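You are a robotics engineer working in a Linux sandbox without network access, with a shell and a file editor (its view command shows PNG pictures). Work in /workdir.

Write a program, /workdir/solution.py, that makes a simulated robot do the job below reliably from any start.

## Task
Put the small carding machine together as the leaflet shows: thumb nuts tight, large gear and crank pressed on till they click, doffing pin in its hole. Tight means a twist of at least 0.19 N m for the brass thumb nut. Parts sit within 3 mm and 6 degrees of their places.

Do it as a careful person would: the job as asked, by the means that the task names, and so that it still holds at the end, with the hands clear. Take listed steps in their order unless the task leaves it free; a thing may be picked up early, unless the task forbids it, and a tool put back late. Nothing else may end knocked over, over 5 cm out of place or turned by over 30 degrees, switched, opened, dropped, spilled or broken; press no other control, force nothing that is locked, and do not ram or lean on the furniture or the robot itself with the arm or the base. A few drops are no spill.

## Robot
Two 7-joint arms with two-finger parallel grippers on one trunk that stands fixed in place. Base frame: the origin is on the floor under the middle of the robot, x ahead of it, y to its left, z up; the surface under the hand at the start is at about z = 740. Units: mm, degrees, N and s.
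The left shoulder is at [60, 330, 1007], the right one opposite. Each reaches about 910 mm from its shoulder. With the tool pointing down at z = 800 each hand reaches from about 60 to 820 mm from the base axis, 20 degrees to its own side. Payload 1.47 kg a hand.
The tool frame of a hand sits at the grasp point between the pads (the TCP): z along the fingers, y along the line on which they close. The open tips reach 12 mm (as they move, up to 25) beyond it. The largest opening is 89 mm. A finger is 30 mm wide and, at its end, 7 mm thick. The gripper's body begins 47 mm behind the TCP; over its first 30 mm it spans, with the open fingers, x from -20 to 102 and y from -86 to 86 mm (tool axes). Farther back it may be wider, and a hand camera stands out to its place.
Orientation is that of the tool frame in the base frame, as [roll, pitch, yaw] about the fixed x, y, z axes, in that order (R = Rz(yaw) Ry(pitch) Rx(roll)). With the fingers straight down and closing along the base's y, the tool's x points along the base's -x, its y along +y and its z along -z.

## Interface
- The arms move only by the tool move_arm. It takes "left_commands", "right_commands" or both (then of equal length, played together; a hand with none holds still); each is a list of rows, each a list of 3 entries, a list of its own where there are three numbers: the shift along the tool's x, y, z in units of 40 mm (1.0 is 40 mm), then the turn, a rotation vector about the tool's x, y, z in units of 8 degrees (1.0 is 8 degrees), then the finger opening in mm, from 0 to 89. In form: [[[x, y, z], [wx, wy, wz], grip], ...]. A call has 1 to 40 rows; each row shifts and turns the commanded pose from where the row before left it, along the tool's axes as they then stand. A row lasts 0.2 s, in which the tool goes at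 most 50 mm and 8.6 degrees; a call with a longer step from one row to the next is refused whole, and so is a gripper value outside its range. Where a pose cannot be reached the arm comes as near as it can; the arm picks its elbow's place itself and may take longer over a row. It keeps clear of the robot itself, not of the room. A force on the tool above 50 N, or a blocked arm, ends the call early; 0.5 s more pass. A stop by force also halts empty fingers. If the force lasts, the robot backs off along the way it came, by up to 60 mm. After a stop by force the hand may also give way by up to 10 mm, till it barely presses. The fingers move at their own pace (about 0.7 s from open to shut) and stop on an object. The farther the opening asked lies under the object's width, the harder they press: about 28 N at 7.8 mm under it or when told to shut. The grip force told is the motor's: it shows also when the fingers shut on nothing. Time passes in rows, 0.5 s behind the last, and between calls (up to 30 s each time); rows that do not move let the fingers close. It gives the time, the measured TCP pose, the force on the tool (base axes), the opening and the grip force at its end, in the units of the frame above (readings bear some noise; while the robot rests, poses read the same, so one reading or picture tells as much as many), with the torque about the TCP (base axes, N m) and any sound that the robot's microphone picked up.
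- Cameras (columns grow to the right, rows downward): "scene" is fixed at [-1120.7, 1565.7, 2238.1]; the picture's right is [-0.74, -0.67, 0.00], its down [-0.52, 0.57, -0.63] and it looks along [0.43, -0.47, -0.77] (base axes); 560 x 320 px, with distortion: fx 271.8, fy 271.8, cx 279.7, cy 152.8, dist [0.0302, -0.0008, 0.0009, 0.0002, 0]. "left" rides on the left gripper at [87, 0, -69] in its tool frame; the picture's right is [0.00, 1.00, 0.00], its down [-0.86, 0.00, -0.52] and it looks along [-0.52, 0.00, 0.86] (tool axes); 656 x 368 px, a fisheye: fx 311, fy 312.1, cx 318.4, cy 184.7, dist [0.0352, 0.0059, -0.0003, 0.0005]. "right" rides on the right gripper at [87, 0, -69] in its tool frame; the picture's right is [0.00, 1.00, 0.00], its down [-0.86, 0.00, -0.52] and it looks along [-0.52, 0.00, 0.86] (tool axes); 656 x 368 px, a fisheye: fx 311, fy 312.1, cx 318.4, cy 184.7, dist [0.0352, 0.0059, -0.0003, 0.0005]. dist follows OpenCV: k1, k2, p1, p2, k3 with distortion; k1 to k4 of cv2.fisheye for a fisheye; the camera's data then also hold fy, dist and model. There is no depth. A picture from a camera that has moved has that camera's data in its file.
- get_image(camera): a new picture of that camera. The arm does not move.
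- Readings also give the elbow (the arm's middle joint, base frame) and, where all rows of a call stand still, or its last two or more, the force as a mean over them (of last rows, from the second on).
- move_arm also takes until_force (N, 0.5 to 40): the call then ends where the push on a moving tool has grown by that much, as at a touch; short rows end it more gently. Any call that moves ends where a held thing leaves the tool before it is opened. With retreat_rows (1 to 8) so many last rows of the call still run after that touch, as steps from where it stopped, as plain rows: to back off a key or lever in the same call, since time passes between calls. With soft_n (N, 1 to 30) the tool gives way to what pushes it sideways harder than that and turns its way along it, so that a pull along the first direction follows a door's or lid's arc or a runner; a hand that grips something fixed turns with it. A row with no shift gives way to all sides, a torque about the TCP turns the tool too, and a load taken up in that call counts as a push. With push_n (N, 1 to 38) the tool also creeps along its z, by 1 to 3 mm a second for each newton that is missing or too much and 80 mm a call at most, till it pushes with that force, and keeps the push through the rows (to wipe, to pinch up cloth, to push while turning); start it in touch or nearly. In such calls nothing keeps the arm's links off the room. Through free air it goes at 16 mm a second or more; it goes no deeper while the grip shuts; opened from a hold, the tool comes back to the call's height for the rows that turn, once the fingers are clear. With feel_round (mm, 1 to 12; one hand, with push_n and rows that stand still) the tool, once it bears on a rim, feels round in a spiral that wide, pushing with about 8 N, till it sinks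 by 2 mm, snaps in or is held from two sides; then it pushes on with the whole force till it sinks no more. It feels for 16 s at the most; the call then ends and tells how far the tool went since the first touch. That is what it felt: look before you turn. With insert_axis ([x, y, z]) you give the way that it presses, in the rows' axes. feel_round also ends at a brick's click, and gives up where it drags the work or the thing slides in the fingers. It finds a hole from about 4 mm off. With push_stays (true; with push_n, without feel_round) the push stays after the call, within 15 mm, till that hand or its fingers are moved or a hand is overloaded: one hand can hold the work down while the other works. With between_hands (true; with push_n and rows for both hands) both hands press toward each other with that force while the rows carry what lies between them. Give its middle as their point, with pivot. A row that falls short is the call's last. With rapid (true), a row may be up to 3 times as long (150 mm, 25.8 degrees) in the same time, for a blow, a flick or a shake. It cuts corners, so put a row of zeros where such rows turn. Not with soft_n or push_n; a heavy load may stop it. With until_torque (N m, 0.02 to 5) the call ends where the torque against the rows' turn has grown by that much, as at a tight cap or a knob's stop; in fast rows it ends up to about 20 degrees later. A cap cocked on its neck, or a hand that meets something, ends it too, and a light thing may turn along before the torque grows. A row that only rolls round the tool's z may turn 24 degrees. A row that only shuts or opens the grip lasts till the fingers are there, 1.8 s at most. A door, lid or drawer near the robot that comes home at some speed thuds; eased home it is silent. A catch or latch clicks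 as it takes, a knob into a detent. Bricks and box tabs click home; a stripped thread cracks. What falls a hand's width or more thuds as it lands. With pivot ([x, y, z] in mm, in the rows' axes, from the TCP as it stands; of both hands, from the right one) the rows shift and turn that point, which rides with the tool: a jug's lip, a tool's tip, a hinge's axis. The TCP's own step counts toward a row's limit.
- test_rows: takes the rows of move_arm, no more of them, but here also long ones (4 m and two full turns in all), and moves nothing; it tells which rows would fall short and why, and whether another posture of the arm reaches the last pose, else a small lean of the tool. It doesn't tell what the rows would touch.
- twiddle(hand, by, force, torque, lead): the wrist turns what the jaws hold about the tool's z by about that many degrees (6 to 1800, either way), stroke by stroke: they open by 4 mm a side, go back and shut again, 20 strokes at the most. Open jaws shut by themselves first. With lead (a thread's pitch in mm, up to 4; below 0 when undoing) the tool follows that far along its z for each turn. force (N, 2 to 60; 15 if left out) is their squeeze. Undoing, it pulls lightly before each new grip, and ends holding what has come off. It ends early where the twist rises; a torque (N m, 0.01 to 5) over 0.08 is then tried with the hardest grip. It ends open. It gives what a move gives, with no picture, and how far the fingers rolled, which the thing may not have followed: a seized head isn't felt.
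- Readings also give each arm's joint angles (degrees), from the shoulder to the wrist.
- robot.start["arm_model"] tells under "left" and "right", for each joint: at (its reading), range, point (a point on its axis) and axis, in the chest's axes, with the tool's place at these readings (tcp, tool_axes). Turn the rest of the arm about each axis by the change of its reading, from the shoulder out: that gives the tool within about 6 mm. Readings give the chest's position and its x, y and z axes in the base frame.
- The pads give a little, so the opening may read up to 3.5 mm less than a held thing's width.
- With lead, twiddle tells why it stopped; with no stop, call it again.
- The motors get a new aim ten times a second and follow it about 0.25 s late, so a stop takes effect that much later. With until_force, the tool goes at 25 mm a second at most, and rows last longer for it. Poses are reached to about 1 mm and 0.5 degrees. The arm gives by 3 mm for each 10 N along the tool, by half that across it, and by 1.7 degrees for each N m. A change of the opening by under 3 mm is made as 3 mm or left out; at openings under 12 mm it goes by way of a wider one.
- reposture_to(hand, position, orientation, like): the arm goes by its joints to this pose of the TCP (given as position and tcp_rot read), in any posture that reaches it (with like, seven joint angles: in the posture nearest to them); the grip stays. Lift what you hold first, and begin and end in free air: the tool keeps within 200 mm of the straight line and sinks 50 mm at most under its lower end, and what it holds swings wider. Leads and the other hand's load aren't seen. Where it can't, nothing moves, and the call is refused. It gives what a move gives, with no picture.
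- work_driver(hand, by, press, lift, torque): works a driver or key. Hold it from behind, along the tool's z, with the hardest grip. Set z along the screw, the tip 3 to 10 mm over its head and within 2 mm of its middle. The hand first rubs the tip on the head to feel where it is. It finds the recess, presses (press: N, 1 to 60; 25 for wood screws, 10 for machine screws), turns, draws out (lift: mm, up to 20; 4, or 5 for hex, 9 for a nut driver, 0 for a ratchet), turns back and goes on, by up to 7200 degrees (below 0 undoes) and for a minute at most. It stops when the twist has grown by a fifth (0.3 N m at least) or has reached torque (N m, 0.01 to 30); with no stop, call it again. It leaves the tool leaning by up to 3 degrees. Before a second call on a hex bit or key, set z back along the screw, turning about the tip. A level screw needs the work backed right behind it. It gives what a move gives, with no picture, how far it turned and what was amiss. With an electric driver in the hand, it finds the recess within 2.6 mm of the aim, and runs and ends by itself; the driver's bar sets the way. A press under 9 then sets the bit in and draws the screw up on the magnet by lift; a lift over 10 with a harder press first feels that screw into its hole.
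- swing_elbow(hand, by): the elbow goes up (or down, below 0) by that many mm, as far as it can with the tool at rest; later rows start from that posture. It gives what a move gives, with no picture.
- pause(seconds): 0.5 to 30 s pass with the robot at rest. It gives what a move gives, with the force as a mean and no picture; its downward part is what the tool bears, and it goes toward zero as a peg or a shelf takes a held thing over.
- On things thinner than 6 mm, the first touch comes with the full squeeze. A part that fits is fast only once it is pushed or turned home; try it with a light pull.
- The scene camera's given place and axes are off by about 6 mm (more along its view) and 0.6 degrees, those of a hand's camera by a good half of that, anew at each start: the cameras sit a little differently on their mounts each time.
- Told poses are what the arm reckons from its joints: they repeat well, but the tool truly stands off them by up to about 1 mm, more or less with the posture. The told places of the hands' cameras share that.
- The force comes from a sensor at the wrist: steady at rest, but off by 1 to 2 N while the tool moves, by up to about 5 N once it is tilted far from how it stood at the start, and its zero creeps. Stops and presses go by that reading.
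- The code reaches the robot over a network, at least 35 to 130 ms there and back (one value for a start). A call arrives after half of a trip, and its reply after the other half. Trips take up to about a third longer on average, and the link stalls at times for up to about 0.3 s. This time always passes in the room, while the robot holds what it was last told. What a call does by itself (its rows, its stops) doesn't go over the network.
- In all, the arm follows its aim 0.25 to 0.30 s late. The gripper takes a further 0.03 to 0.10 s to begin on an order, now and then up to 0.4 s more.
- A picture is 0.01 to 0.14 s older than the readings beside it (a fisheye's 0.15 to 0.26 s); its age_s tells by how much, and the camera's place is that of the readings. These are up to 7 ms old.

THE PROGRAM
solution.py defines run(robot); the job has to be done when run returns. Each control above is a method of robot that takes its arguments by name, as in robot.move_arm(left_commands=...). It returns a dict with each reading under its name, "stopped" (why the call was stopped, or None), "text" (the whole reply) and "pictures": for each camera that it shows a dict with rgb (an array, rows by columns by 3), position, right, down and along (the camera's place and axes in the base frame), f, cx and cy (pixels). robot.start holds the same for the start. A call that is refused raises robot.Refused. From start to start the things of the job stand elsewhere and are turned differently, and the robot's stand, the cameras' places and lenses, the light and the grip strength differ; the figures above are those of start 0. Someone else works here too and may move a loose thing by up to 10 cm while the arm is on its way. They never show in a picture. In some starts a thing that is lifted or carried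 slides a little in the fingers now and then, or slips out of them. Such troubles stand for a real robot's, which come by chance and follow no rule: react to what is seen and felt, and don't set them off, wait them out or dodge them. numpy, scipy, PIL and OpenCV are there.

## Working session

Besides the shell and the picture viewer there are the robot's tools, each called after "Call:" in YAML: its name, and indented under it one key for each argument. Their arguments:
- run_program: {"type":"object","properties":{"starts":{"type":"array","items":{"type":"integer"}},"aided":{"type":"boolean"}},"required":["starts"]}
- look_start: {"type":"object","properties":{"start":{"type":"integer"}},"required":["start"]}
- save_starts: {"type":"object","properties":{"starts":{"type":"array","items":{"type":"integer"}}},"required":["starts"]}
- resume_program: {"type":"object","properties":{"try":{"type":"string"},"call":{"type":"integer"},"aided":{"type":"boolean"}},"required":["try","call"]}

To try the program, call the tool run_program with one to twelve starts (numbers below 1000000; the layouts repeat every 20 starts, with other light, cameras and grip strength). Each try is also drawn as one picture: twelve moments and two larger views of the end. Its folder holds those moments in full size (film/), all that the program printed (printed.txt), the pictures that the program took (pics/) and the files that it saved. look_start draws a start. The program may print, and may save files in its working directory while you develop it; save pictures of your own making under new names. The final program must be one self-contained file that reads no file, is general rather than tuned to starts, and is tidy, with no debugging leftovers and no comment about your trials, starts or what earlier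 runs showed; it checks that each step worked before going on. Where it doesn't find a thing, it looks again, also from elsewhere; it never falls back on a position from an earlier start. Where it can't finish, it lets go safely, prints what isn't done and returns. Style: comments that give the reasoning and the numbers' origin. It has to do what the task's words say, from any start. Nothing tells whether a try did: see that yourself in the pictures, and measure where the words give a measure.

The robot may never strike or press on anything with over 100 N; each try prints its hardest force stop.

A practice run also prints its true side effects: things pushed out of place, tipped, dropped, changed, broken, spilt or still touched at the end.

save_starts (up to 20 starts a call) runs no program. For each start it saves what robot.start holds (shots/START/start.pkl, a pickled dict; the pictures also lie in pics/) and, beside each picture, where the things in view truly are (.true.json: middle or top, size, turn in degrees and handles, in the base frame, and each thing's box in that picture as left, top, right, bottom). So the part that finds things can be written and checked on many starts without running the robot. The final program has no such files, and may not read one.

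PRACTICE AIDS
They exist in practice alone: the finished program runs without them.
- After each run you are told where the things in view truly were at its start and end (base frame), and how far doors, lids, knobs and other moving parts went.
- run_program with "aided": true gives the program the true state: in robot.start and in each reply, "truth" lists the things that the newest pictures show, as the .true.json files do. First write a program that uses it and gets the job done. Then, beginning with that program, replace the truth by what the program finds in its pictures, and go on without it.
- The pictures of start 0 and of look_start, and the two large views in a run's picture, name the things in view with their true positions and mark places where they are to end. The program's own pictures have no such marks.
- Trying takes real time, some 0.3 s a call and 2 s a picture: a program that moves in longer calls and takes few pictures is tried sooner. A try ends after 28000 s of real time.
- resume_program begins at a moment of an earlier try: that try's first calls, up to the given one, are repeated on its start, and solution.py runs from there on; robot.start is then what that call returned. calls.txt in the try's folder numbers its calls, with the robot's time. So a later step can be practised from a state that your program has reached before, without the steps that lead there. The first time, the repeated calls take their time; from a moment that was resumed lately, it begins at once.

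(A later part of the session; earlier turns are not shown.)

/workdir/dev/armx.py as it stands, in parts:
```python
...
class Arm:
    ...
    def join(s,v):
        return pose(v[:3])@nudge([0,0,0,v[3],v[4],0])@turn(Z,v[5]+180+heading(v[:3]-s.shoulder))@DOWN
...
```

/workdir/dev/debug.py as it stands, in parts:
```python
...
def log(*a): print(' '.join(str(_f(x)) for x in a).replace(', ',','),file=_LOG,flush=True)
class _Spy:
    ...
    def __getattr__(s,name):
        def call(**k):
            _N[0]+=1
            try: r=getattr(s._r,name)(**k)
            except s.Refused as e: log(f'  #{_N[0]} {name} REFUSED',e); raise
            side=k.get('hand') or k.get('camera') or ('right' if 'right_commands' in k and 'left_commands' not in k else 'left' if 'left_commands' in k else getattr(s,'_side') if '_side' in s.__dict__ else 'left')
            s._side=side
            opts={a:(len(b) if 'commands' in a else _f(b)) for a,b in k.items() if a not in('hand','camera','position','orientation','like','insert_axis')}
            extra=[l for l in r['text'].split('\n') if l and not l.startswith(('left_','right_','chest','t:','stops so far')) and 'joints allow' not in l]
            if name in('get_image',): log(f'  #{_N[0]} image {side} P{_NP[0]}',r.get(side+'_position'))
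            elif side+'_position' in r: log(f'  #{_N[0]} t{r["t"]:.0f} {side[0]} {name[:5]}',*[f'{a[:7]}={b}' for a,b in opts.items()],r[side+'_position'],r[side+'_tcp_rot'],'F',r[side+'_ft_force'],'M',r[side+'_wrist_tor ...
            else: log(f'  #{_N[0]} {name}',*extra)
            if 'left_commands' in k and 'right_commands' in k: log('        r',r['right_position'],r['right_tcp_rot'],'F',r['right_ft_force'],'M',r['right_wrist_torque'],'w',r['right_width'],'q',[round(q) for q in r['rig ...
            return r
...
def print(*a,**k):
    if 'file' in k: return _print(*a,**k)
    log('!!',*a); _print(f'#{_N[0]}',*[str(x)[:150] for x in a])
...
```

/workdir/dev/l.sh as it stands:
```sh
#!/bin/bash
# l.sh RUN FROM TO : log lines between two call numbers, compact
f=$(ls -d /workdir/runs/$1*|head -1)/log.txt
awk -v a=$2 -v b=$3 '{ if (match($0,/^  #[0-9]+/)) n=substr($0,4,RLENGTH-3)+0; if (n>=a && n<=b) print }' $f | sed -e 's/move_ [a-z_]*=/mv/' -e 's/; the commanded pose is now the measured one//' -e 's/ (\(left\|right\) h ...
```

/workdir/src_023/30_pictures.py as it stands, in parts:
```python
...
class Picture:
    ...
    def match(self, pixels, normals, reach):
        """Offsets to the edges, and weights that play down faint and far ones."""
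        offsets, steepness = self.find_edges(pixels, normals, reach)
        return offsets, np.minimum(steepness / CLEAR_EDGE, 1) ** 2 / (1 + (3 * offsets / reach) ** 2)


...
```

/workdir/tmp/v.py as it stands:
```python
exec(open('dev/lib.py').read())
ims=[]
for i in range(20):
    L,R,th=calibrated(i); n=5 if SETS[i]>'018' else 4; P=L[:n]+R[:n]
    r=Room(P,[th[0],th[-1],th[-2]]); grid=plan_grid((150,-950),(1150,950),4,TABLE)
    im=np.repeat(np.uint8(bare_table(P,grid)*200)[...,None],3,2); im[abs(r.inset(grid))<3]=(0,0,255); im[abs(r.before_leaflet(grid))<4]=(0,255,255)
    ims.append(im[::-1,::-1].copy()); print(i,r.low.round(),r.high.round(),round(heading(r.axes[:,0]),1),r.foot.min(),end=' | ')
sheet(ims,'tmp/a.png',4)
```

View /workdir/runs/024_start101/film.png

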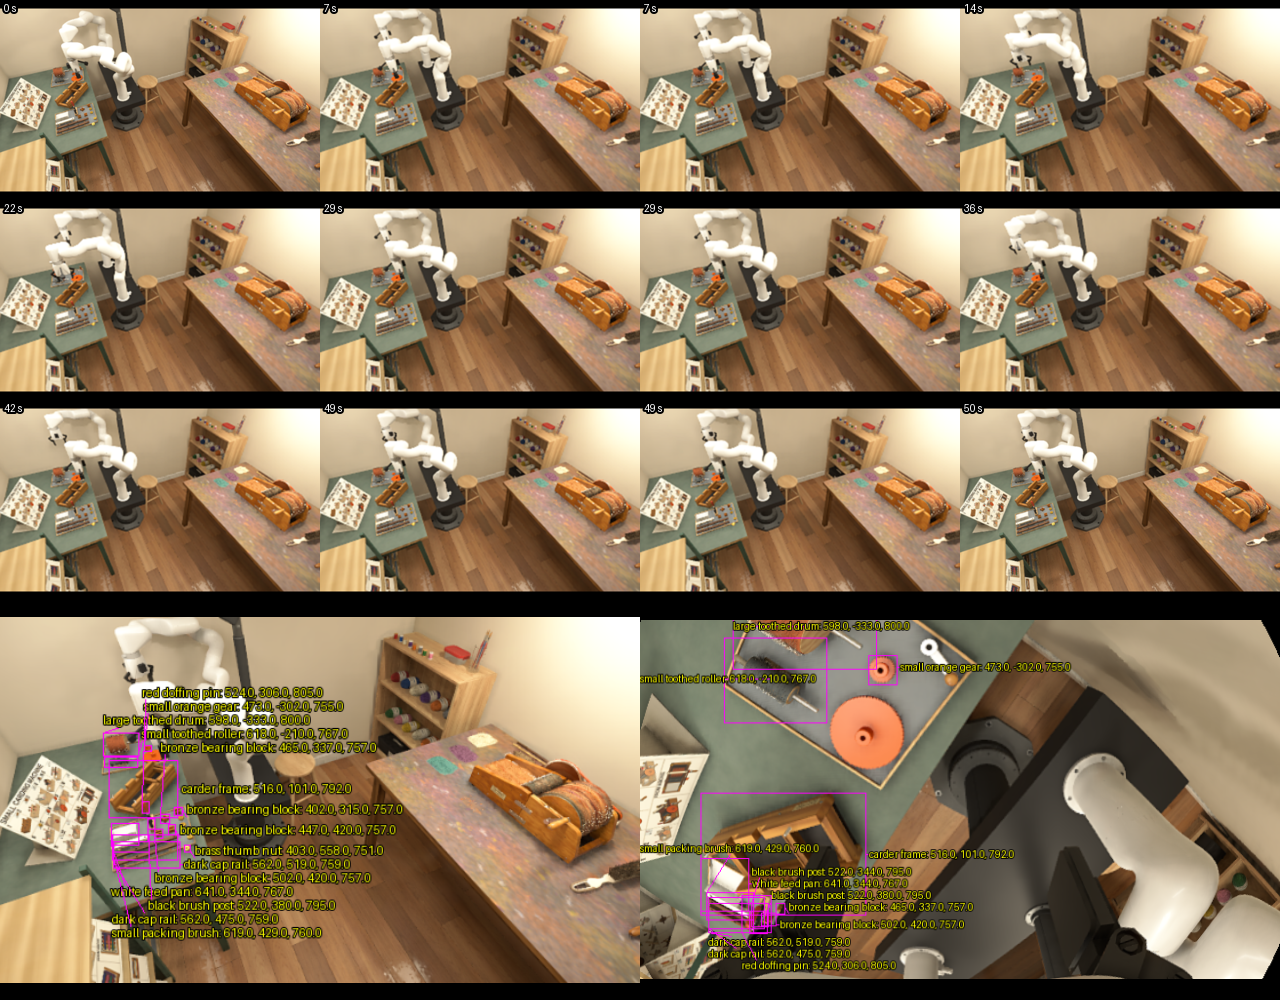

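```bash
cd /workdir && grep -l leant runs/024*/log.txt; f() { W=$4 dev/l.sh 024_start$1 $2 $3 | sed -e 's/ q \[[^]]*\]//' -e 's/stopped in row/row/'; }; echo 100; f 100 117 122 150; f 100 226 262 170; echo 106;  f 106 52 72 150
```

```text
runs/024_start101/log.txt
runs/024_start105/log.txt
runs/024_start108/log.txt
runs/024_start110/log.txt
runs/024_start111/log.txt
100
  #117 t260 l mv2 [406.4,320.1,781.7] [179.9,-0.3,90.9] F [-0.2,-0.1,0] w 24.7 28
  #118 t262 l mv9 until_f=15 [407,320.5,816.8] [179.9,-0.3,90.9] F [-0.2,0,-0.8] w 24.7 27.6
fetched block left final True tilt 0.32 goal <[550.7,123.2,802.2] hx-0.1 z[0,-0,1]>
  #119 t268 l mv21 [549.2,123.2,885.1] [179.7,0.1,0] F [-0.1,0,-0.9] w 24.7 27.5
  #120 t269 l swing by=150 [550.1,123.7,885.3] [179.7,0,0] F [-0.1,-0.3,-0.9] w 24.7 28.4 left hand out of reach,approached a
hold block [-0.18,-0.01,0.01] [-0.01,-0.37,-0.02] agree [0.73,0.73] frame 0.24
!! Trying again,as the frame is not where it was.
  #122 t272 l mv9 until_f=15 [550.7,123.5,925.1] [179.7,0,0] F [-0.2,-0.1,-0.9] w 24.7 27.8
  #226 t472 r mv23 [487.4,62.7,948.8] [-179.5,0.1,127.6] F [-0.1,0,0.2] w 23.6 0.1
  #227 t473 r swing by=150 [487.5,62.7,949.2] [-179.6,0.1,127.5] F [-0.4,0.2,-0.1] w 23.6 0 right hand out of reach,approached as far as the ar
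frame right True <[487.7,62.5,740] hx-0.7 z[0,-0,1]> by [-0.3,0.4,0,0,-0,0.1] w 0.68
  #229 t477 r mv16 [556.6,-405,953.8] [-179.8,-0.3,26.5] F [-0.2,0.2,0.1] w 23.6 0.2
  #231 t480 r mv10 [556.7,-402.1,953.8] [179.9,-0.2,-43.3] F [-0.3,0.2,0] w 23.6 0
refit drum True <[570.9,-401.2,799.4] hx-80 z[-0.985,-0.174,0]> by [0.1,-0.3,0.3,-0.1,0.2,-0.4] w 0.47 [0.4,0.5]
  #233 t485 r mv17 [456.7,-367.1,823.8] [114.4,-4.9,20.9] F [-0.3,0,0.2] w 19.8 0.1
refit drum True <[570.5,-401.3,799.3] hx-79.9 z[-0.984,-0.175,-0]> by [-0.3,-0.1,-0.1,0,-0,0.1] w 0.47 [0.42,0.54,0.44]
  #235 t486 r mv3 [466.2,-386.7,815] [114.5,-4.9,20.9] F [-0.3,0,0.2] w 19.8 0
  #236 t488 r mv7 until_f=5 [473.3,-403.1,805.6] [114.5,-4.9,20.9] F [-0.2,0.2,-0.2] w 19.8 0
  #237 t490 r mv2 [472.7,-403.6,806.5] [114.4,-5.2,21.2] F [-1.4,-0.4,2.9] w 8 27.8
  #238 t492 r mv9 until_f=15 [473.6,-403.8,840.2] [114.7,-5.2,21.2] F [-0.5,-0.2,-3.7] w 8 27.7
fetched drum right final True tilt 65.41 goal <[547.7,61.8,818] hx-0.7 z[-0.012,-1,-0]>
  #239 t499 r mv30 [531.3,-33.9,909.9] [114.4,-5.1,100.1] F [-0.1,-0.8,-3.1] w 8.7 28.4
!! Trying again,as the drum has shifted in the fingers.
  #241 t500 r mv10 until_f=15 [531.8,-33.9,924.5] [114.4,-4.8,100.1] F [-0.2,0,-0.2] w 0 22.4 STOP 4: the held thing left the tool
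  #242 t516 r mv20 until_f=8 [473.4,-403.7,925] [114.7,-5.1,20.9] F [-0.2,0.1,0] w 0 22.5
  #243 t522 r mv27 until_f=7.9 [473.9,-402.3,795.7] [114.2,-4.9,21] F [-0.1,0,0.2] w 0 22.9
  #244 t524 r mv2 [473.8,-402.3,795.7] [114.2,-4.9,21] F [-0.3,0.1,0.3] w 14.1 0
  #245 t525 r mv5 [457.4,-364.4,814.7] [114.3,-4.9,21] F [-0.1,-0.3,0.3] w 14.1 0.1
  #246 t529 r mv12 [487.2,62.7,951.2] [179.9,0,-42.2] F [-0.2,0.2,-0.1] w 14.1 0.1
  #247 t530 r swing by=150 [487.2,62.3,950.7] [179.9,-0.1,-42.1] F [-0.2,0.2,0] w 14.1 0.1 right hand out of reach,approached as far as the arm 
  #249 t535 r mv23 [487.3,62.3,950.6] [179.5,-0.2,127.3] F [-0.1,0.3,-0.1] w 14.1 0
  #250 t537 r swing by=150 [487.4,62.7,951.1] [179.9,-0.2,127.3] F [-0.3,0.5,-0.1] w 14.1 0 right hand out of reach,approached as far as the arm
frame right True <[487.9,62.5,740] hx-0.6 z[-0,-0,1]> by [0.2,-0,-0,-0,-0,0.1] w 0.62
  #252 t541 r mv16 [557.3,-402.7,942.5] [-179.8,-0.2,26.6] F [-0.1,0.5,0.1] w 14.1 0.2
  #254 t544 r mv10 [556.5,-403.3,943.6] [179.9,-0.1,-43.4] F [-0.2,0.4,-0.2] w 14.1 0
refit drum False <[571.1,-400.3,788.7] hx-79.9 z[-0.985,-0.175,0.001]> by [0,0,0,0,0,0] w 0.47 [0.08,0.04]
  #256 t547 r mv12 [556.1,-403,949.7] [179.9,-0.1,-108.4] F [-0.3,0.2,-0.1] w 14.1 0.1
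  #258 t551 r mv14 [556.9,-403.1,949.5] [179.8,-0.1,-8.2] F [-0.1,0.3,0] w 14.1 0.1
  #260 t554 r mv14 [557,-402.4,949.5] [-179.9,-0.2,91.6] F [0,0.4,-0.4] w 14.1 0
refit drum False <[571.1,-400.3,788.7] hx-79.9 z[-0.985,-0.175,0.001]> by [0,0,0,0,0,0] w 0.47 [0.03,0.03,0.05]
!! Trying again,as the drum is gone.
  #262 t562 r mv13 [299,-380.9,1248.8] [179.9,-0.1,0] F [0.2,0.4,-0.2] w 14.1 0
106
  #52 t94 r mv8 [424,-356.9,950.2] [179.6,-0.3,140.3] F [0.1,-0.1,0.3] w 88.7 0.1
  #53 t96 r swing by=150 [424.1,-356.7,950] [179.7,-0.3,140.2] F [0.5,-0.2,0.1] w 88.7 0.1 right hand out of reach,approa
found frame <[494.6,-62.9,740] hx-179.2 z[0,-0,1]> 0.76
found tray <[483.2,279,740] hx-1.2 z[-0,-0,1]> 0.56
found tray <[493.9,-376.7,740] hx163.3 z[-0,0,1]> 0.46
found drum <[553,-457.5,798.8] hx-106.7 z[-0.958,0.288,-0.005]> 0.46
found large gear <[417.4,-292.8,746.3] hx0 z[0.004,-0.002,1]> 0.65
found small gear <[383.8,-450.3,746.2] hx-0 z[-0.008,-0,1]> 0.68
found roller <[588.7,-337.1,768] hx-106.3 z[-0.96,0.28,-0.003]> 0.45
found crank <[352.6,-376.3,746] hx-106.3 z[0.004,0.009,1]> 0.65
found pan <[590.9,205.4,745.6] hx-91.2 z[-0.002,0.001,1]> 0.72
found brush <[570.6,290.9,746.9] hx88.7 z[-0.001,0.005,1]> 0.65
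found rail <[584.3,376.4,752.5] hx-0.4 z[-0.045,0.05,0.998]> 0.63
found rail <[514.3,338.4,753] hx-1.2 z[0.001,-0.008,1]> 0.62
found rack <[471.8,204.6,745.9] hx178.9 z[-0.009,0.01,1]> 0.59
found pin <[470.4,172.4,744.7] hx0.1 z[0.031,-0.043,0.999]> 0.49
found post <[472.4,244.1,760] hx0 z[-0.001,-0,1]> 0.61
found post <[471.6,208,759.8] hx0 z[-0,-0.003,1]> 0.57
found nut <[347.1,383.9,746] hx0 z[-0.009,0.008,1]> 0.7
found nut <[345.7,333.6,746.1] hx127.5 z[0.004,0.026,1]> 0.64
found nut <[305.9,239,743.2] hx0.5 z[-0.439,0.034,0.898]> 0.63
found nut <[344.4,284,745.8] hx0.3 z[0.019,-0.013,1]> 0.62
found block <[453.4,284.7,745.5] hx89.2 z[-0.015,-0.003,1]> 0.65
found block <[434.2,201.6,745.7] hx78.6 z[0.002,0.006,1]> 0.59
found block <[401.3,258.4,745.6] hx129.6 z[0.005,-0.001,1]> 0.58
found block <[350.6,180.9,746.1] hx89 z[0.006,0.037,0.999]> 0.57
mount [86.36,1.45,-70.61] [-31.18,0.08,89.92]
mount [84.54,-0.88,-66.94] [-31.93,0.41,89.96]
room [280,-675] [1095,580] 740
== STEP 0 frame call 54 real 128 cpu 18
  #55 t119 r mv19 [300.5,-379.8,1250.4] [179.8,0.1,0.1] F [0.3,0,0] w 88.7 0.1
  #56 t125 l mv25 [398.3,-125.6,892.1] [-179.8,-0.3,0.2] F [-0.7,-0.2,-0.8] w 35.6 0.2
  #57 t126 l mv2 [401,-124.9,894.6] [-179.9,0.3,0.8] F [-0.6,0.4,-0.1] w 35.6 0.1
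  #58 t127 l swing by=150 [401,-125,894.9] [-180,0.2,0.7] F [-0.4,0.6,-0.6] w 35.6 0.1 left hand out of reach,approached as 
!! Trying again,as the frame is not where it was.
  #60 t129 l mv7 [493.5,-62,949.5] [179.7,0.2,43.2] F [-0.6,0.1,-0.8] w 35.6 0
  #62 t135 l mv23 [494.7,-62.7,949.5] [-180,0.1,-127] F [-0.5,0.3,-0.4] w 35.6 0
  #63 t136 l swing by=150 [496.2,-61.9,950] [179.8,0.1,-127.1] F [0,0.6,-0.4] w 35.6 0.1 left hand out of reach,approached 
frame left True <[496.8,-60.3,742] hx-179.3 z[-0.001,0.005,1]> by [2.2,2.5,2,-0.3,-0,-0] w 0.55
  #65 t148 l mv17 [298.3,378.8,1250.1] [179.9,-0.1,-0.1] F [-0.4,0.1,-0.9] w 35.6 0
  #66 t149 l mv2 [300.4,379.9,1249.8] [180,-0.1,-0.2] F [-0.3,0.1,-0.4] w 35.6 0.1
  #67 t155 l mv25 [404,-121,893.9] [180,-0.2,0.7] F [-0.5,0.3,-0.1] w 35.6 0
  #68 t156 l mv2 [402.8,-121.6,896.9] [179.4,0.2,1.3] F [-0.6,0,-0.2] w 35.6 0.1
  #69 t157 l swing by=150 [402.7,-121.5,896.9] [179.4,0.2,1.3] F [-0.4,0.4,-0.3] w 35.6 0 left hand out of reach,approached 
!! Trying again,as no way for the right arm.
  #71 t162 l mv7 [497.4,-61,951.8] [-179.6,-0.1,43] F [-0.8,0,0] w 35.6 0.1
```

```bash
cd /workdir && cat dev/v.py; grep -h "^hold" runs/024*/log.txt | awk '{print $2, $NF}' | sort | awk '{a[$1]=a[$1]" "$2} END{for(k in a) print k, a[k]}' | cut -c1-200; grep -h " image " runs/024_start100/log.txt | grep -E "#(121|234|240) "; grep -h " image " runs/024_start106/log.txt | grep -E "#(59|61|64) "; W=170 dev/l.sh 024_start109 132 150 | sed -e 's/ q \[[^]]*\]//' ; grep -h " image " runs/024_start109/log.txt | grep -E "#(13[0-9]|14[0-4]) "
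```

```text
"""v.py RUN p1 p2 ... : pictures with the believed things drawn in -> tmp/a.png"""
exec(open('/workdir/dev/lib.py').read())
a=sys.argv[1:]; ims=[]; S=None; draw=True; z=float(os.environ.get('Z',0.98))
for x in a:
    if x=='raw': draw=False; continue
    if 'start' in x: S=stream(x); continue
    c=S[int(x)]; p=topic(c); th=[Thing(KINDS[n].shape,T) for n,T,s in c['things']]
    items=[(t.shape,t.T) for t,(n,_,_) in zip(th,c['things']) if n!='tray'] if draw else []
    im=np.clip(p.raw,0,255).astype(np.uint8)[:,:,::-1].copy(); im=cv2.resize(im,None,fx=z,fy=z,interpolation=cv2.INTER_CUBIC)
    for sh,T in items:
        for u,v in (p.outline(sh,T,th)[2]+.5)*z-.5: cv2.circle(im,(int(u*16),int(v*16)),6,(255,255,0),-1,cv2.LINE_AA,4)
    cv2.putText(im,f'P{x} #{c["call"]}',(4,14),0,.5,(0,0,255),2); ims.append(im)
sheet(ims,'tmp/a.png',min(len(ims),int(os.environ.get('C',2))))
pan  0.49 0.54 0.61 0.62 0.63
small  0.39 0.52 0.63 0.64
drum  0.33 0.33 0.39 0.57
nut  0.33 0.33 0.33 0.34 0.44 0.44 0.45 0.46 0.48 0.51 0.51 0.53 0.53 0.56 0.57 0.58
block  0.24 0.33 0.48 0.51 0.51 0.52 0.53 0.54 0.55 0.56 0.57 0.58 0.58 0.6 0.6 0.63 0.63 0.64 0.68 0.69 0.69 0.7 0.7 0.7 0.71 0.72 0.73
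rail  0.32 0.4 0.4 0.67 0.68 0.69 0.7 0.76
large  0.08 0.4 0.52 0.55 0.56
roller  0.23 0.58 0.65 0.65 0.69
pin  0.46 0.49 0.5
crank  0.27 0.32 0.38 0.59
brush  0.55 0.62 0.65
post  0.43 0.45 0.47 0.53 0.59 0.59 0.7
  #121 image left P33 None
  #234 image right P64 None
  #240 image right P65 None
  #59 image left P20 None
  #61 image left P21 None
  #64 image left P22 None
  #132 t272 l mv8 until_f=5 [520.1,-91.9,837.6] [179.8,-0.3,-5] F [-1.4,1,3.8] w 24.7 27.7
     rel [0,0.1,0.5,-0.2,-0,0.1]
  #133 t273 l mv2 [520,-91.8,837.6] [179.8,-0.4,-5] F [0.4,0.7,0.5] w 30.4 0
  #134 t275 l mv5 [520.4,-91.7,881.1] [179.8,-0.4,-5] F [0.7,0.9,0.4] w 30.4 0.1
  #135 t276 l mv2 [520.3,-92.2,914.7] [179.5,0,-7.6] F [0.7,0.8,0.5] w 30.4 0.1
  #137 t279 l mv10 [520,-92,913.7] [-179.9,0.5,-77.7] F [0.2,0.4,0.7] w 30.4 0.1
confirm block [0.6,-0.2,0.6,-0.1,-0.2,-0.1] w 0.61
confirm block [0.8,-0.2,0.8,0.1,-0.4,-0.3] w 0.62
== STEP 4 block call 138 real 363 cpu 34
  #139 t281 l mv7 [508.7,125.6,844.8] [-179.9,-0.2,-59.4] F [1.3,0.4,0.7] w 30.4 0.1
  #141 t284 l mv10 [508.6,126,844.8] [179.8,0,10.5] F [0.3,0.4,0.3] w 30.4 0.1
refit block True <[508.6,126.3,745.9] hx162.5 z[-0,0,1]> by [-0.3,0.7,-0.1,0.4,0.6,0.1] w 0.5 [0.47,0.52]
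  #143 t286 l mv5 [517.1,123.1,826.2] [-179.8,0.3,-17.6] F [0.3,0.5,0.4] w 36.4 0
refit block True <[508.6,126.3,745.9] hx162.6 z[-0,0,1]> by [0,0,-0,0,0,0] w 0.5 [0.47,0.52,0]
!! Trying again,as the block is not where it was.
  #145 t290 l mv10 [544.9,-32.6,950.4] [179.9,0.3,48.4] F [0.2,0.6,0.5] w 36.4 0
  #147 t295 l mv23 [545,-33.2,950] [-179.6,0.1,-121.9] F [0.5,0.1,0.4] w 36.4 0.1
  #148 t296 l swing by=150 [544.9,-32.3,950.4] [-179.7,0.1,-121.8] F [0.1,0.4,0.2] w 36.4 0 left hand out of reach,approached as far as the arm
frame left True <[544.5,-33.4,740] hx-5 z[-0,0,1]> by [-0.1,-0.3,0,-0,-0,0.1] w 0.73
  #150 t299 l mv9 [508.7,125.9,845.5] [-180,0.2,-59.3] F [0.5,0.5,0.5] w 36.4 0.1
  #136 image left P40 None
  #138 image left P41 None
  #140 image left P42 None
  #142 image left P43 None
  #144 image left P44 None
```

```bash
cd /workdir && python3 dev/v.py 024_start100 33 65 024_start106 20 21 024_start109 43 44
```

```text
(no output)
```

View /workdir/tmp/a.png

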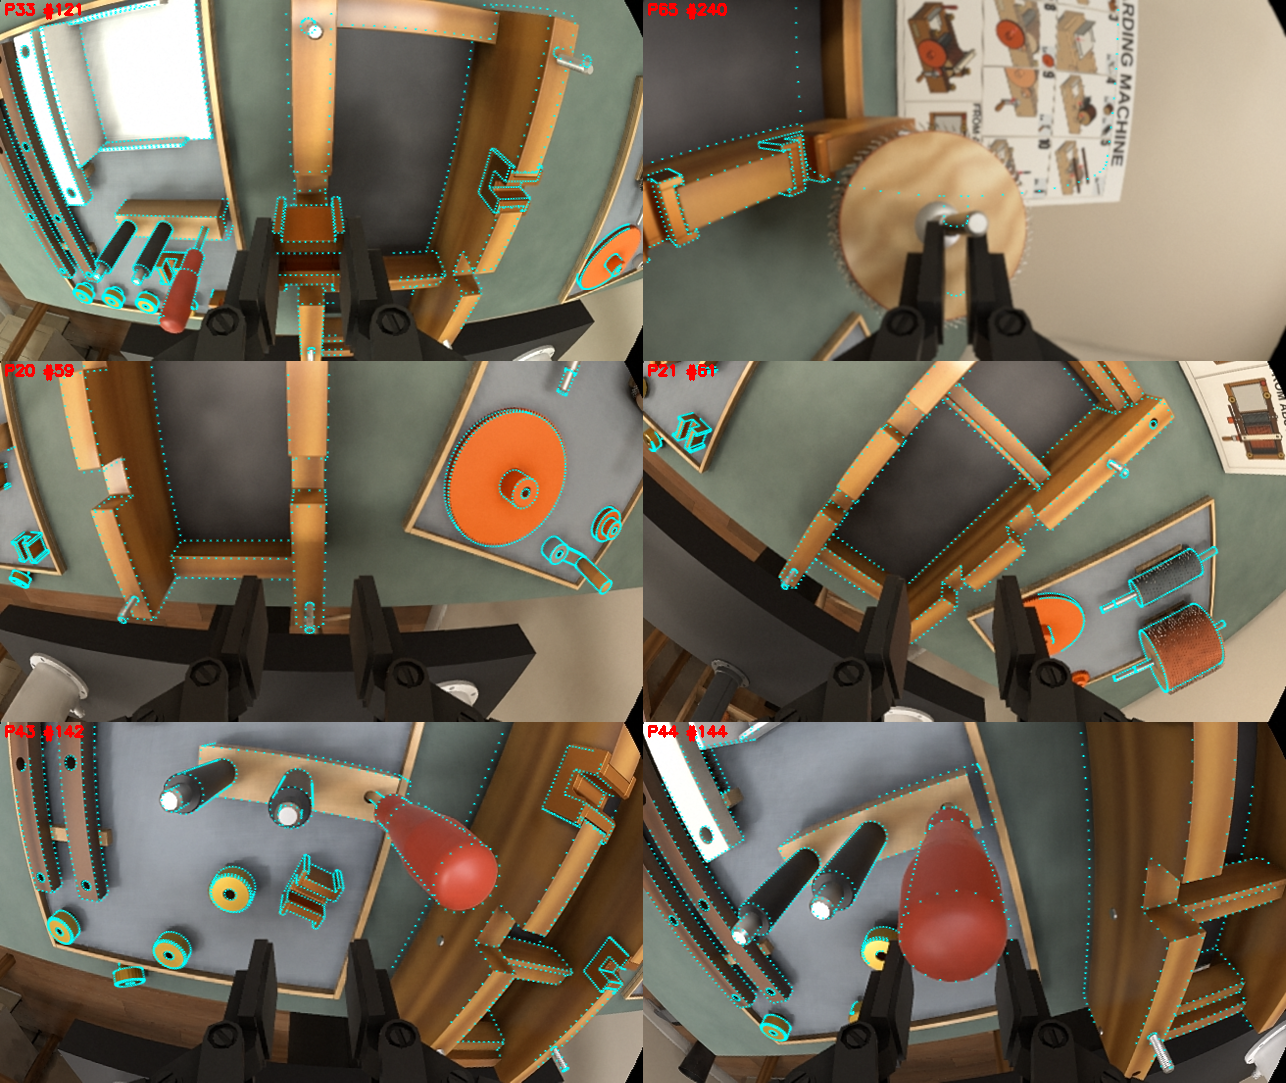

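```bash
cd /workdir && python3 - <<'E'
import re,glob
for f in sorted(glob.glob('runs/02[134]*/log.txt')):
    out=[]
    for l in open(f):
        m=re.match(r'hold (.*?) (\[.*?\]) (\[.*?\]) agree (\[.*?\])',l)
        if m:
            t,r,a=(eval(m.group(k)) for k in(2,3,4))
            if max(map(abs,t))>.9 or max(map(abs,r))>1.5 or m.group(1) in('drum','roller'): out.append(f'{m.group(1)} {[round(x,1) for x in t]} {[round(x) for x in r]} {a}'.replace(', ',','))
    if out: print(f[5:-8],' | '.join(out))
E
W=150 dev/l.sh 024_start104 294 301 | sed -e 's/ q \[[^]]*\]//'; grep -h -A2 "^fetched drum" runs/024*/log.txt | grep -v "^--\|fetched\|image" | sed -e 's/ q \[[^]]*\]//' | cut -c1-170; grep -h " image " runs/024_start102/log.txt | awk '{print $1,$4}' | tr '\n' ' ' | grep -o "#2[0-2][0-9] P[0-9]*" | tr '\n' ' '; grep -n "^hold drum" -B2 runs/024_start102/log.txt | grep image
```

```text
021_start80 block [-1.8,0.0,1.6] [0,-1,0] [0.48,0.56] | block [-1.9,-0.1,1.6] [0,-2,0] [0.45,0.58] | drum [-3.1,-0.3,0.9] [0,-5,0] [0.2,0.48] | drum [-0.9,-0.3,-0.3] [0,0,0] [0.35,0.53] | roller [-2.3,0.0,0.6] [0,-6,0] [0.25,0.46] | nut [1.0,-0.1,-1.8] [0,3,0] [0.46,0.67] | nut [0.3,-0.1,-0.6] [0,3,0] [0.49,0.61] | nut [1.2,-0.1,-1.5] [0,3,0] [0.53,0.68] | nut [0.5,-0.1,-1.4] [0,3,0] [0.29,0.7]
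021_start83 block [-2.1,0.1,2.0] [0,-2,0] [0.51,0.61] | drum [-0.4,-0.3,-1.6] [0,-1,-1] [0.38,0.58]
021_start94 drum [-0.7,-0.3,-1.1] [0,0,0] [0.38,0.57] | roller [-0.9,0.0,0.1] [0,-3,0] [0.2,0.49] | nut [0.8,-0.1,-2.3] [0,3,0] [0.29,0.64] | nut [0.0,-0.0,-0.3] [0,3,0] [0.56,0.74] | nut [1.0,-0.0,-1.0] [0,2,0] [0.63,0.72] | nut [0.8,0.1,-1.3] [0,3,0] [0.54,0.74]
023_start80 large gear [2.0,0.1,-0.0] [0,0,0] [0.45,0.75] | brush [0.1,-0.1,-1.8] [0,-1,0] [0.66,0.86]
024_start100 block [-0.6,0.1,4.9] [0,-2,0] [0.51,0.78]
024_start102 drum [-0.4,-0.2,0.1] [0,1,0] [0.48,0.65] | roller [0.3,-0.1,-0.0] [0,-6,0] [0.37,0.54] | roller [-1.1,-0.1,1.3] [0,-4,0] [0.39,0.72]
024_start103 drum [-2.2,-0.2,-0.1] [0,-1,0] [0.51,0.73] | roller [-0.4,-0.0,0.1] [0,-4,0] [0.39,0.71] | large gear [0.6,0.1,-1.1] [0,0,0] [0.62,0.77]
024_start104 block [-1.1,-0.1,-0.8] [0,-1,0] [0.49,0.75] | block [0.1,0.0,-0.0] [0,6,0] [0.55,0.68] | drum [0.1,-0.1,-0.1] [0,0,0] [0.58,0.6] | roller [-0.6,-0.1,0.0] [0,-2,0] [0.52,0.68] | brush [0.1,-0.1,-1.0] [0,-1,0] [0.77,0.89]
024_start107 block [-0.5,0.1,-0.3] [0,-2,0] [0.66,0.79] | block [-0.9,0.1,-0.4] [0,-2,0] [0.56,0.76] | drum [0.2,-0.1,-0.0] [0,0,0] [0.57,0.64] | roller [-0.9,-0.1,-0.4] [0,-6,0] [0.39,0.7]
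refit roller True <[650.5,-434.7,765.7] hx-94.4 z[-0.997,0.077,0.025]> by [-0.1,0.7,-0.2,-0,-0.3,-0.2] w 0.37 [0.38,0.33,0.38]
  #295 t610 r mv4 [560.2,-437.3,803.9] [-165.2,1.5,-4.2] F [-0.1,-0.5,0.1] w 19.1 0.2
  #296 t612 r mv7 until_f=5 [559.6,-432.6,783.4] [-165.2,1.6,-4.7] F [-0.2,-0.6,0.2] w 19.1 0.1
  #297 t613 r mv2 [559.8,-431.8,783.6] [-165.2,1.5,-4.6] F [-0.1,0.1,0] w 8 27.7
  #298 t616 r mv9 until_f=15 [559.8,-432.3,818.1] [-165,1.7,-4.7] F [-0.1,-0.4,-1.9] w 7.6 28.3
fetched roller right final True tilt 15.09 goal <[497.4,-63.3,818] hx-3.9 z[-0.067,-0.998,0]>
  #299 t624 r mv40 [491.5,-154.3,912.2] [179.7,-0.3,86] F [0,-0.4,-0.1] w 0 21.3 STOP 38: the held thing left the tool
!! Trying again,as the right arm did not get through: stopped in row 38: the held thing left the tool.
  #300 t625 r mv2 [491.5,-154.3,912.5] [179.7,-0.3,86] F [-0.1,-0.5,0] w 12 0.1
  #301 t628 r mv11 until_f=10 [490.9,-154.7,958] [179.7,-0.3,86] F [-0.1,-0.4,-0.2] w 12 0.1
  #239 t499 r move_ right_c=30 [531.3,-33.9,909.9] [114.4,-5.1,100.1] F [-0.1,-0.8,-3.1] M [0.05,0.2,-0.04] w 8.7 28.4 ely -289
  #240 t460 r move_ right_c=30 [553.1,-14.5,908.3] [114.4,-5.0,95.9] F [-1.0,-0.3,-3.1] M [-0.39,0.14,0.04] w 8.0 28.5 ely -257
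  #241 t461 r move_ right_c=2 [550.6,-13.8,909.3] [114.4,-5.0,95.9] F [-0.9,-0.2,-3.2] M [-0.38,0.12,0.03] w 8.0 28.4 ely -258
  #237 t466 r move_ right_c=36 [494.7,-26.9,907.6] [114.5,-4.6,105.1] F [-2.8,-0.1,-5.3] M [-0.35,-0.28,-0.09] w 8.1 27.6 ely -291
  #238 t467 r move_ right_c=2 [493.6,-27.7,909.6] [114.5,-5.1,105.1] F [-2.8,-0.1,-5.4] M [-0.34,-0.29,-0.08] w 8.1 27.5 ely -292
  #278 t579 r move_ right_c=35 [557.6,-163.4,910.2] [114.4,-5.0,96.7] F [0.0,-0.6,-4.2] M [-0.32,0.14,0.06] w 8.0 27.5 ely -310
  #212 t408 r move_ right_c=34 [527.6,-44.8,910.0] [114.4,-5.0,100.9] F [0.7,0.2,-4.8] M [-0.35,-0.01,0.03] w 8.0 28.2 ely -292
#200 P60 #202 P61 #204 P62 #206 P63 #212 P64 #219 P65 #221 P66 #226 P67 #229 P68 338-  #242 image right P72 None
```

```bash
cd /workdir && f() { W=$4 dev/l.sh 024_start$1 $2 $3 | sed -e 's/ q \[[^]]*\]//' -e 's/stopped in row/row/' -e 's/ \[-*1[78][0-9.]*,[-0-9.]*,[-0-9.]*\]//' | grep -v swing; }; echo 103; f 103 155 162 130; echo 104; f 104 108 121 130;  f 104 138 148 130 | grep -v "mv"; echo 103 rail; f 103 272 280 160; echo 107; f 107 298 305 150
```

```text
103
refit block True <[382.5,271.5,746.1] hx22.6 z[-0,-0,1]> by [0,0.4,-0.3,-0.4,-0,0.4] w 0.54 [0.49,0.58]
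  #156 t321 l mv3 [373.9,267.7,825.6] F [0,0.2,0.9] w 36.4 0
refit block True <[382.5,271.5,746.1] hx22.6 z[-0,-0,1]> by [-0,0,0.1,-0,0,-0] w 0.53 [0.49,0.58,0.46]
  #159 t324 l mv3 [374.3,267.6,802.5] F [0,0.4,0.8] w 36.4 0
  #160 t326 l mv7 until_f=5 [374.3,268.3,781.3] F [-0.1,0.1,0.8] w 36.4 0
  #161 t327 l mv2 [374.3,268.4,781.3] F [-0.1,0.1,0.7] w 24.7 28.2
  #162 t328 l mv9 until_f=15 [374.3,268.4,800.9] F [-0.1,0.2,0.5] w 0 20.7 STOP 5: th
!! Trying again,as the block has left the fingers.
104
  #108 t227 l mv2 [476.5,154.5,779.8] F [-0.1,0.2,-0.1] w 24.8 27.8
  #109 t229 l mv9 until_f=15 [476.5,154.6,815.3] F [-0.1,0,-1.5] w 24.8 28.4
fetched block left final True tilt 0.14 goal <[588.1,-9.9,802.2] hx-5 z[0,0,1]>
  #110 t233 l mv14 [589.2,-9.5,883.1] F [0.1,-0.1,-1.3] w 24.8 28.5
hold block [-0.15,-0.08,-0.04] [-0.07,-0.29,0.04] agree [0.67,0.71] frame 0.51
  #112 t235 l mv5 [588.5,-10.1,865.5] F [0,-0.2,-1.2] w 24.8 27.6
     rel [-0.1,0,28.8,0.1,-0.1,0.1]
  #113 t237 l mv10 until_f=3.5 [588.9,-9.6,855.7] F [0.1,-0.4,-1.1] w 24.8 28.1 STOP 
     rel [0.2,0.6,19,0.2,-0,0.1]
  #114 t256 l mv3 push_n=10 feel_ro=3 [585.8,-7.6,835.8] F [2.1,-8.7,5.6] w 24.8 27.8 
     rel [-3.1,1.9,-0.9,-0.5,-0,0.7]
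  #115 t257 l mv2 [585.8,-7.6,835.8] F [0.3,-0.6,-0.4] w 30.4 0.1
  #116 t259 l mv5 [584.9,-0.3,873.2] F [0.3,-0.5,-0.5] w 30.4 0
  #117 t260 l mv2 [585.8,-7.5,880.9] F [0.4,-0.3,-0.5] w 30.4 0
  #118 t261 l mv2 [587.8,-9.6,914.6] F [0.2,-0.5,-0.5] w 30.4 0
  #120 t263 l mv10 [588.2,-9.3,914.2] F [0.2,-0.5,-0.9] w 30.4 0
confirm block [-0.2,-0.3,0.7,0.1,-0.4,-0.5] w 0.3
confirm block [2.3,1.7,4.5,-0.8,-11.1,0.6] w 0.48
!! Trying again,as the block does not sit right.
hold block [-1.07,-0.07,-0.79] [0.01,-1.31,-0.06] agree [0.49,0.75] frame 0.64
     rel [0.3,-0.1,28.3,0,0.3,0.2]
     rel [-0.8,0,19.2,-0.2,-0.1,-0.1]
     rel [-6.3,0.8,-1.1,-0.5,0.9,0.9]
confirm block [0.3,0.4,0.1,-0.1,0.2,-0.3] w 0.34
confirm block [-5.1,0.4,1.1,-0.5,2.5,0.5] w 0.49
!! Trying again,as the block does not sit right.
103 rail
  #274 t538 l mv23 [440.2,66.1,950.8] F [0,0.2,0.7] w 12 0.1
frame left True <[441.5,64.2,740] hx4.2 z[-0,0,1]> by [1.4,-1.3,0,0,-0,-0.1] w 0.74
  #276 t542 l mv14 [532.9,453.5,861.9] F [-0.1,0.1,0.7] w 12 0
  #278 t544 l mv10 [534.1,453.2,864.6] F [0.1,0.1,0.9] w 12 0.1
refit rail True <[523.7,453.9,736.9] hx0.2 z[0,0,1]> by [-10.1,0.5,-4.2,-1.4,-0.2,-0] w 0.53 [0.49,0.48]
!! Trying again,as no way was found to grip the rail.
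  #280 t548 l mv11 [441.9,63.4,949.9] F [-0.1,0.3,0.8] w 12 0.2
107
refit nut True <[349.7,243.2,746.3] hx-0 z[-0,-0,1]> by [0.4,0.7,0.4,0.3,0.6,-0] w 0.59 [0.56,0.6]
  #300 t568 l mv15 [349.3,243.5,823.1] F [-1,0.6,-0.3] w 38 0.1
refit nut True <[349.5,243.2,745.9] hx-0 z[-0,0,1]> by [-0.2,0,-0.3,-0,-0,-0] w 0.6 [0.54,0.61,0.63]
  #302 t569 l mv3 [349.5,242.6,801.4] F [-1.1,-0.1,0.1] w 38 0.1
  #303 t571 l mv7 until_f=5 [349.3,243.7,778.7] F [-0.9,0.7,0.1] w 38 0.1
  #304 t573 l mv2 [349.3,243.7,778.7] F [-0.9,0.7,0.1] w 0 21.9
!! Trying again,as the fingers did not close on the nut.
  #305 t574 l mv2 [349.3,243.7,778.7] F [-1.1,0.7,0] w 12 0.2
```

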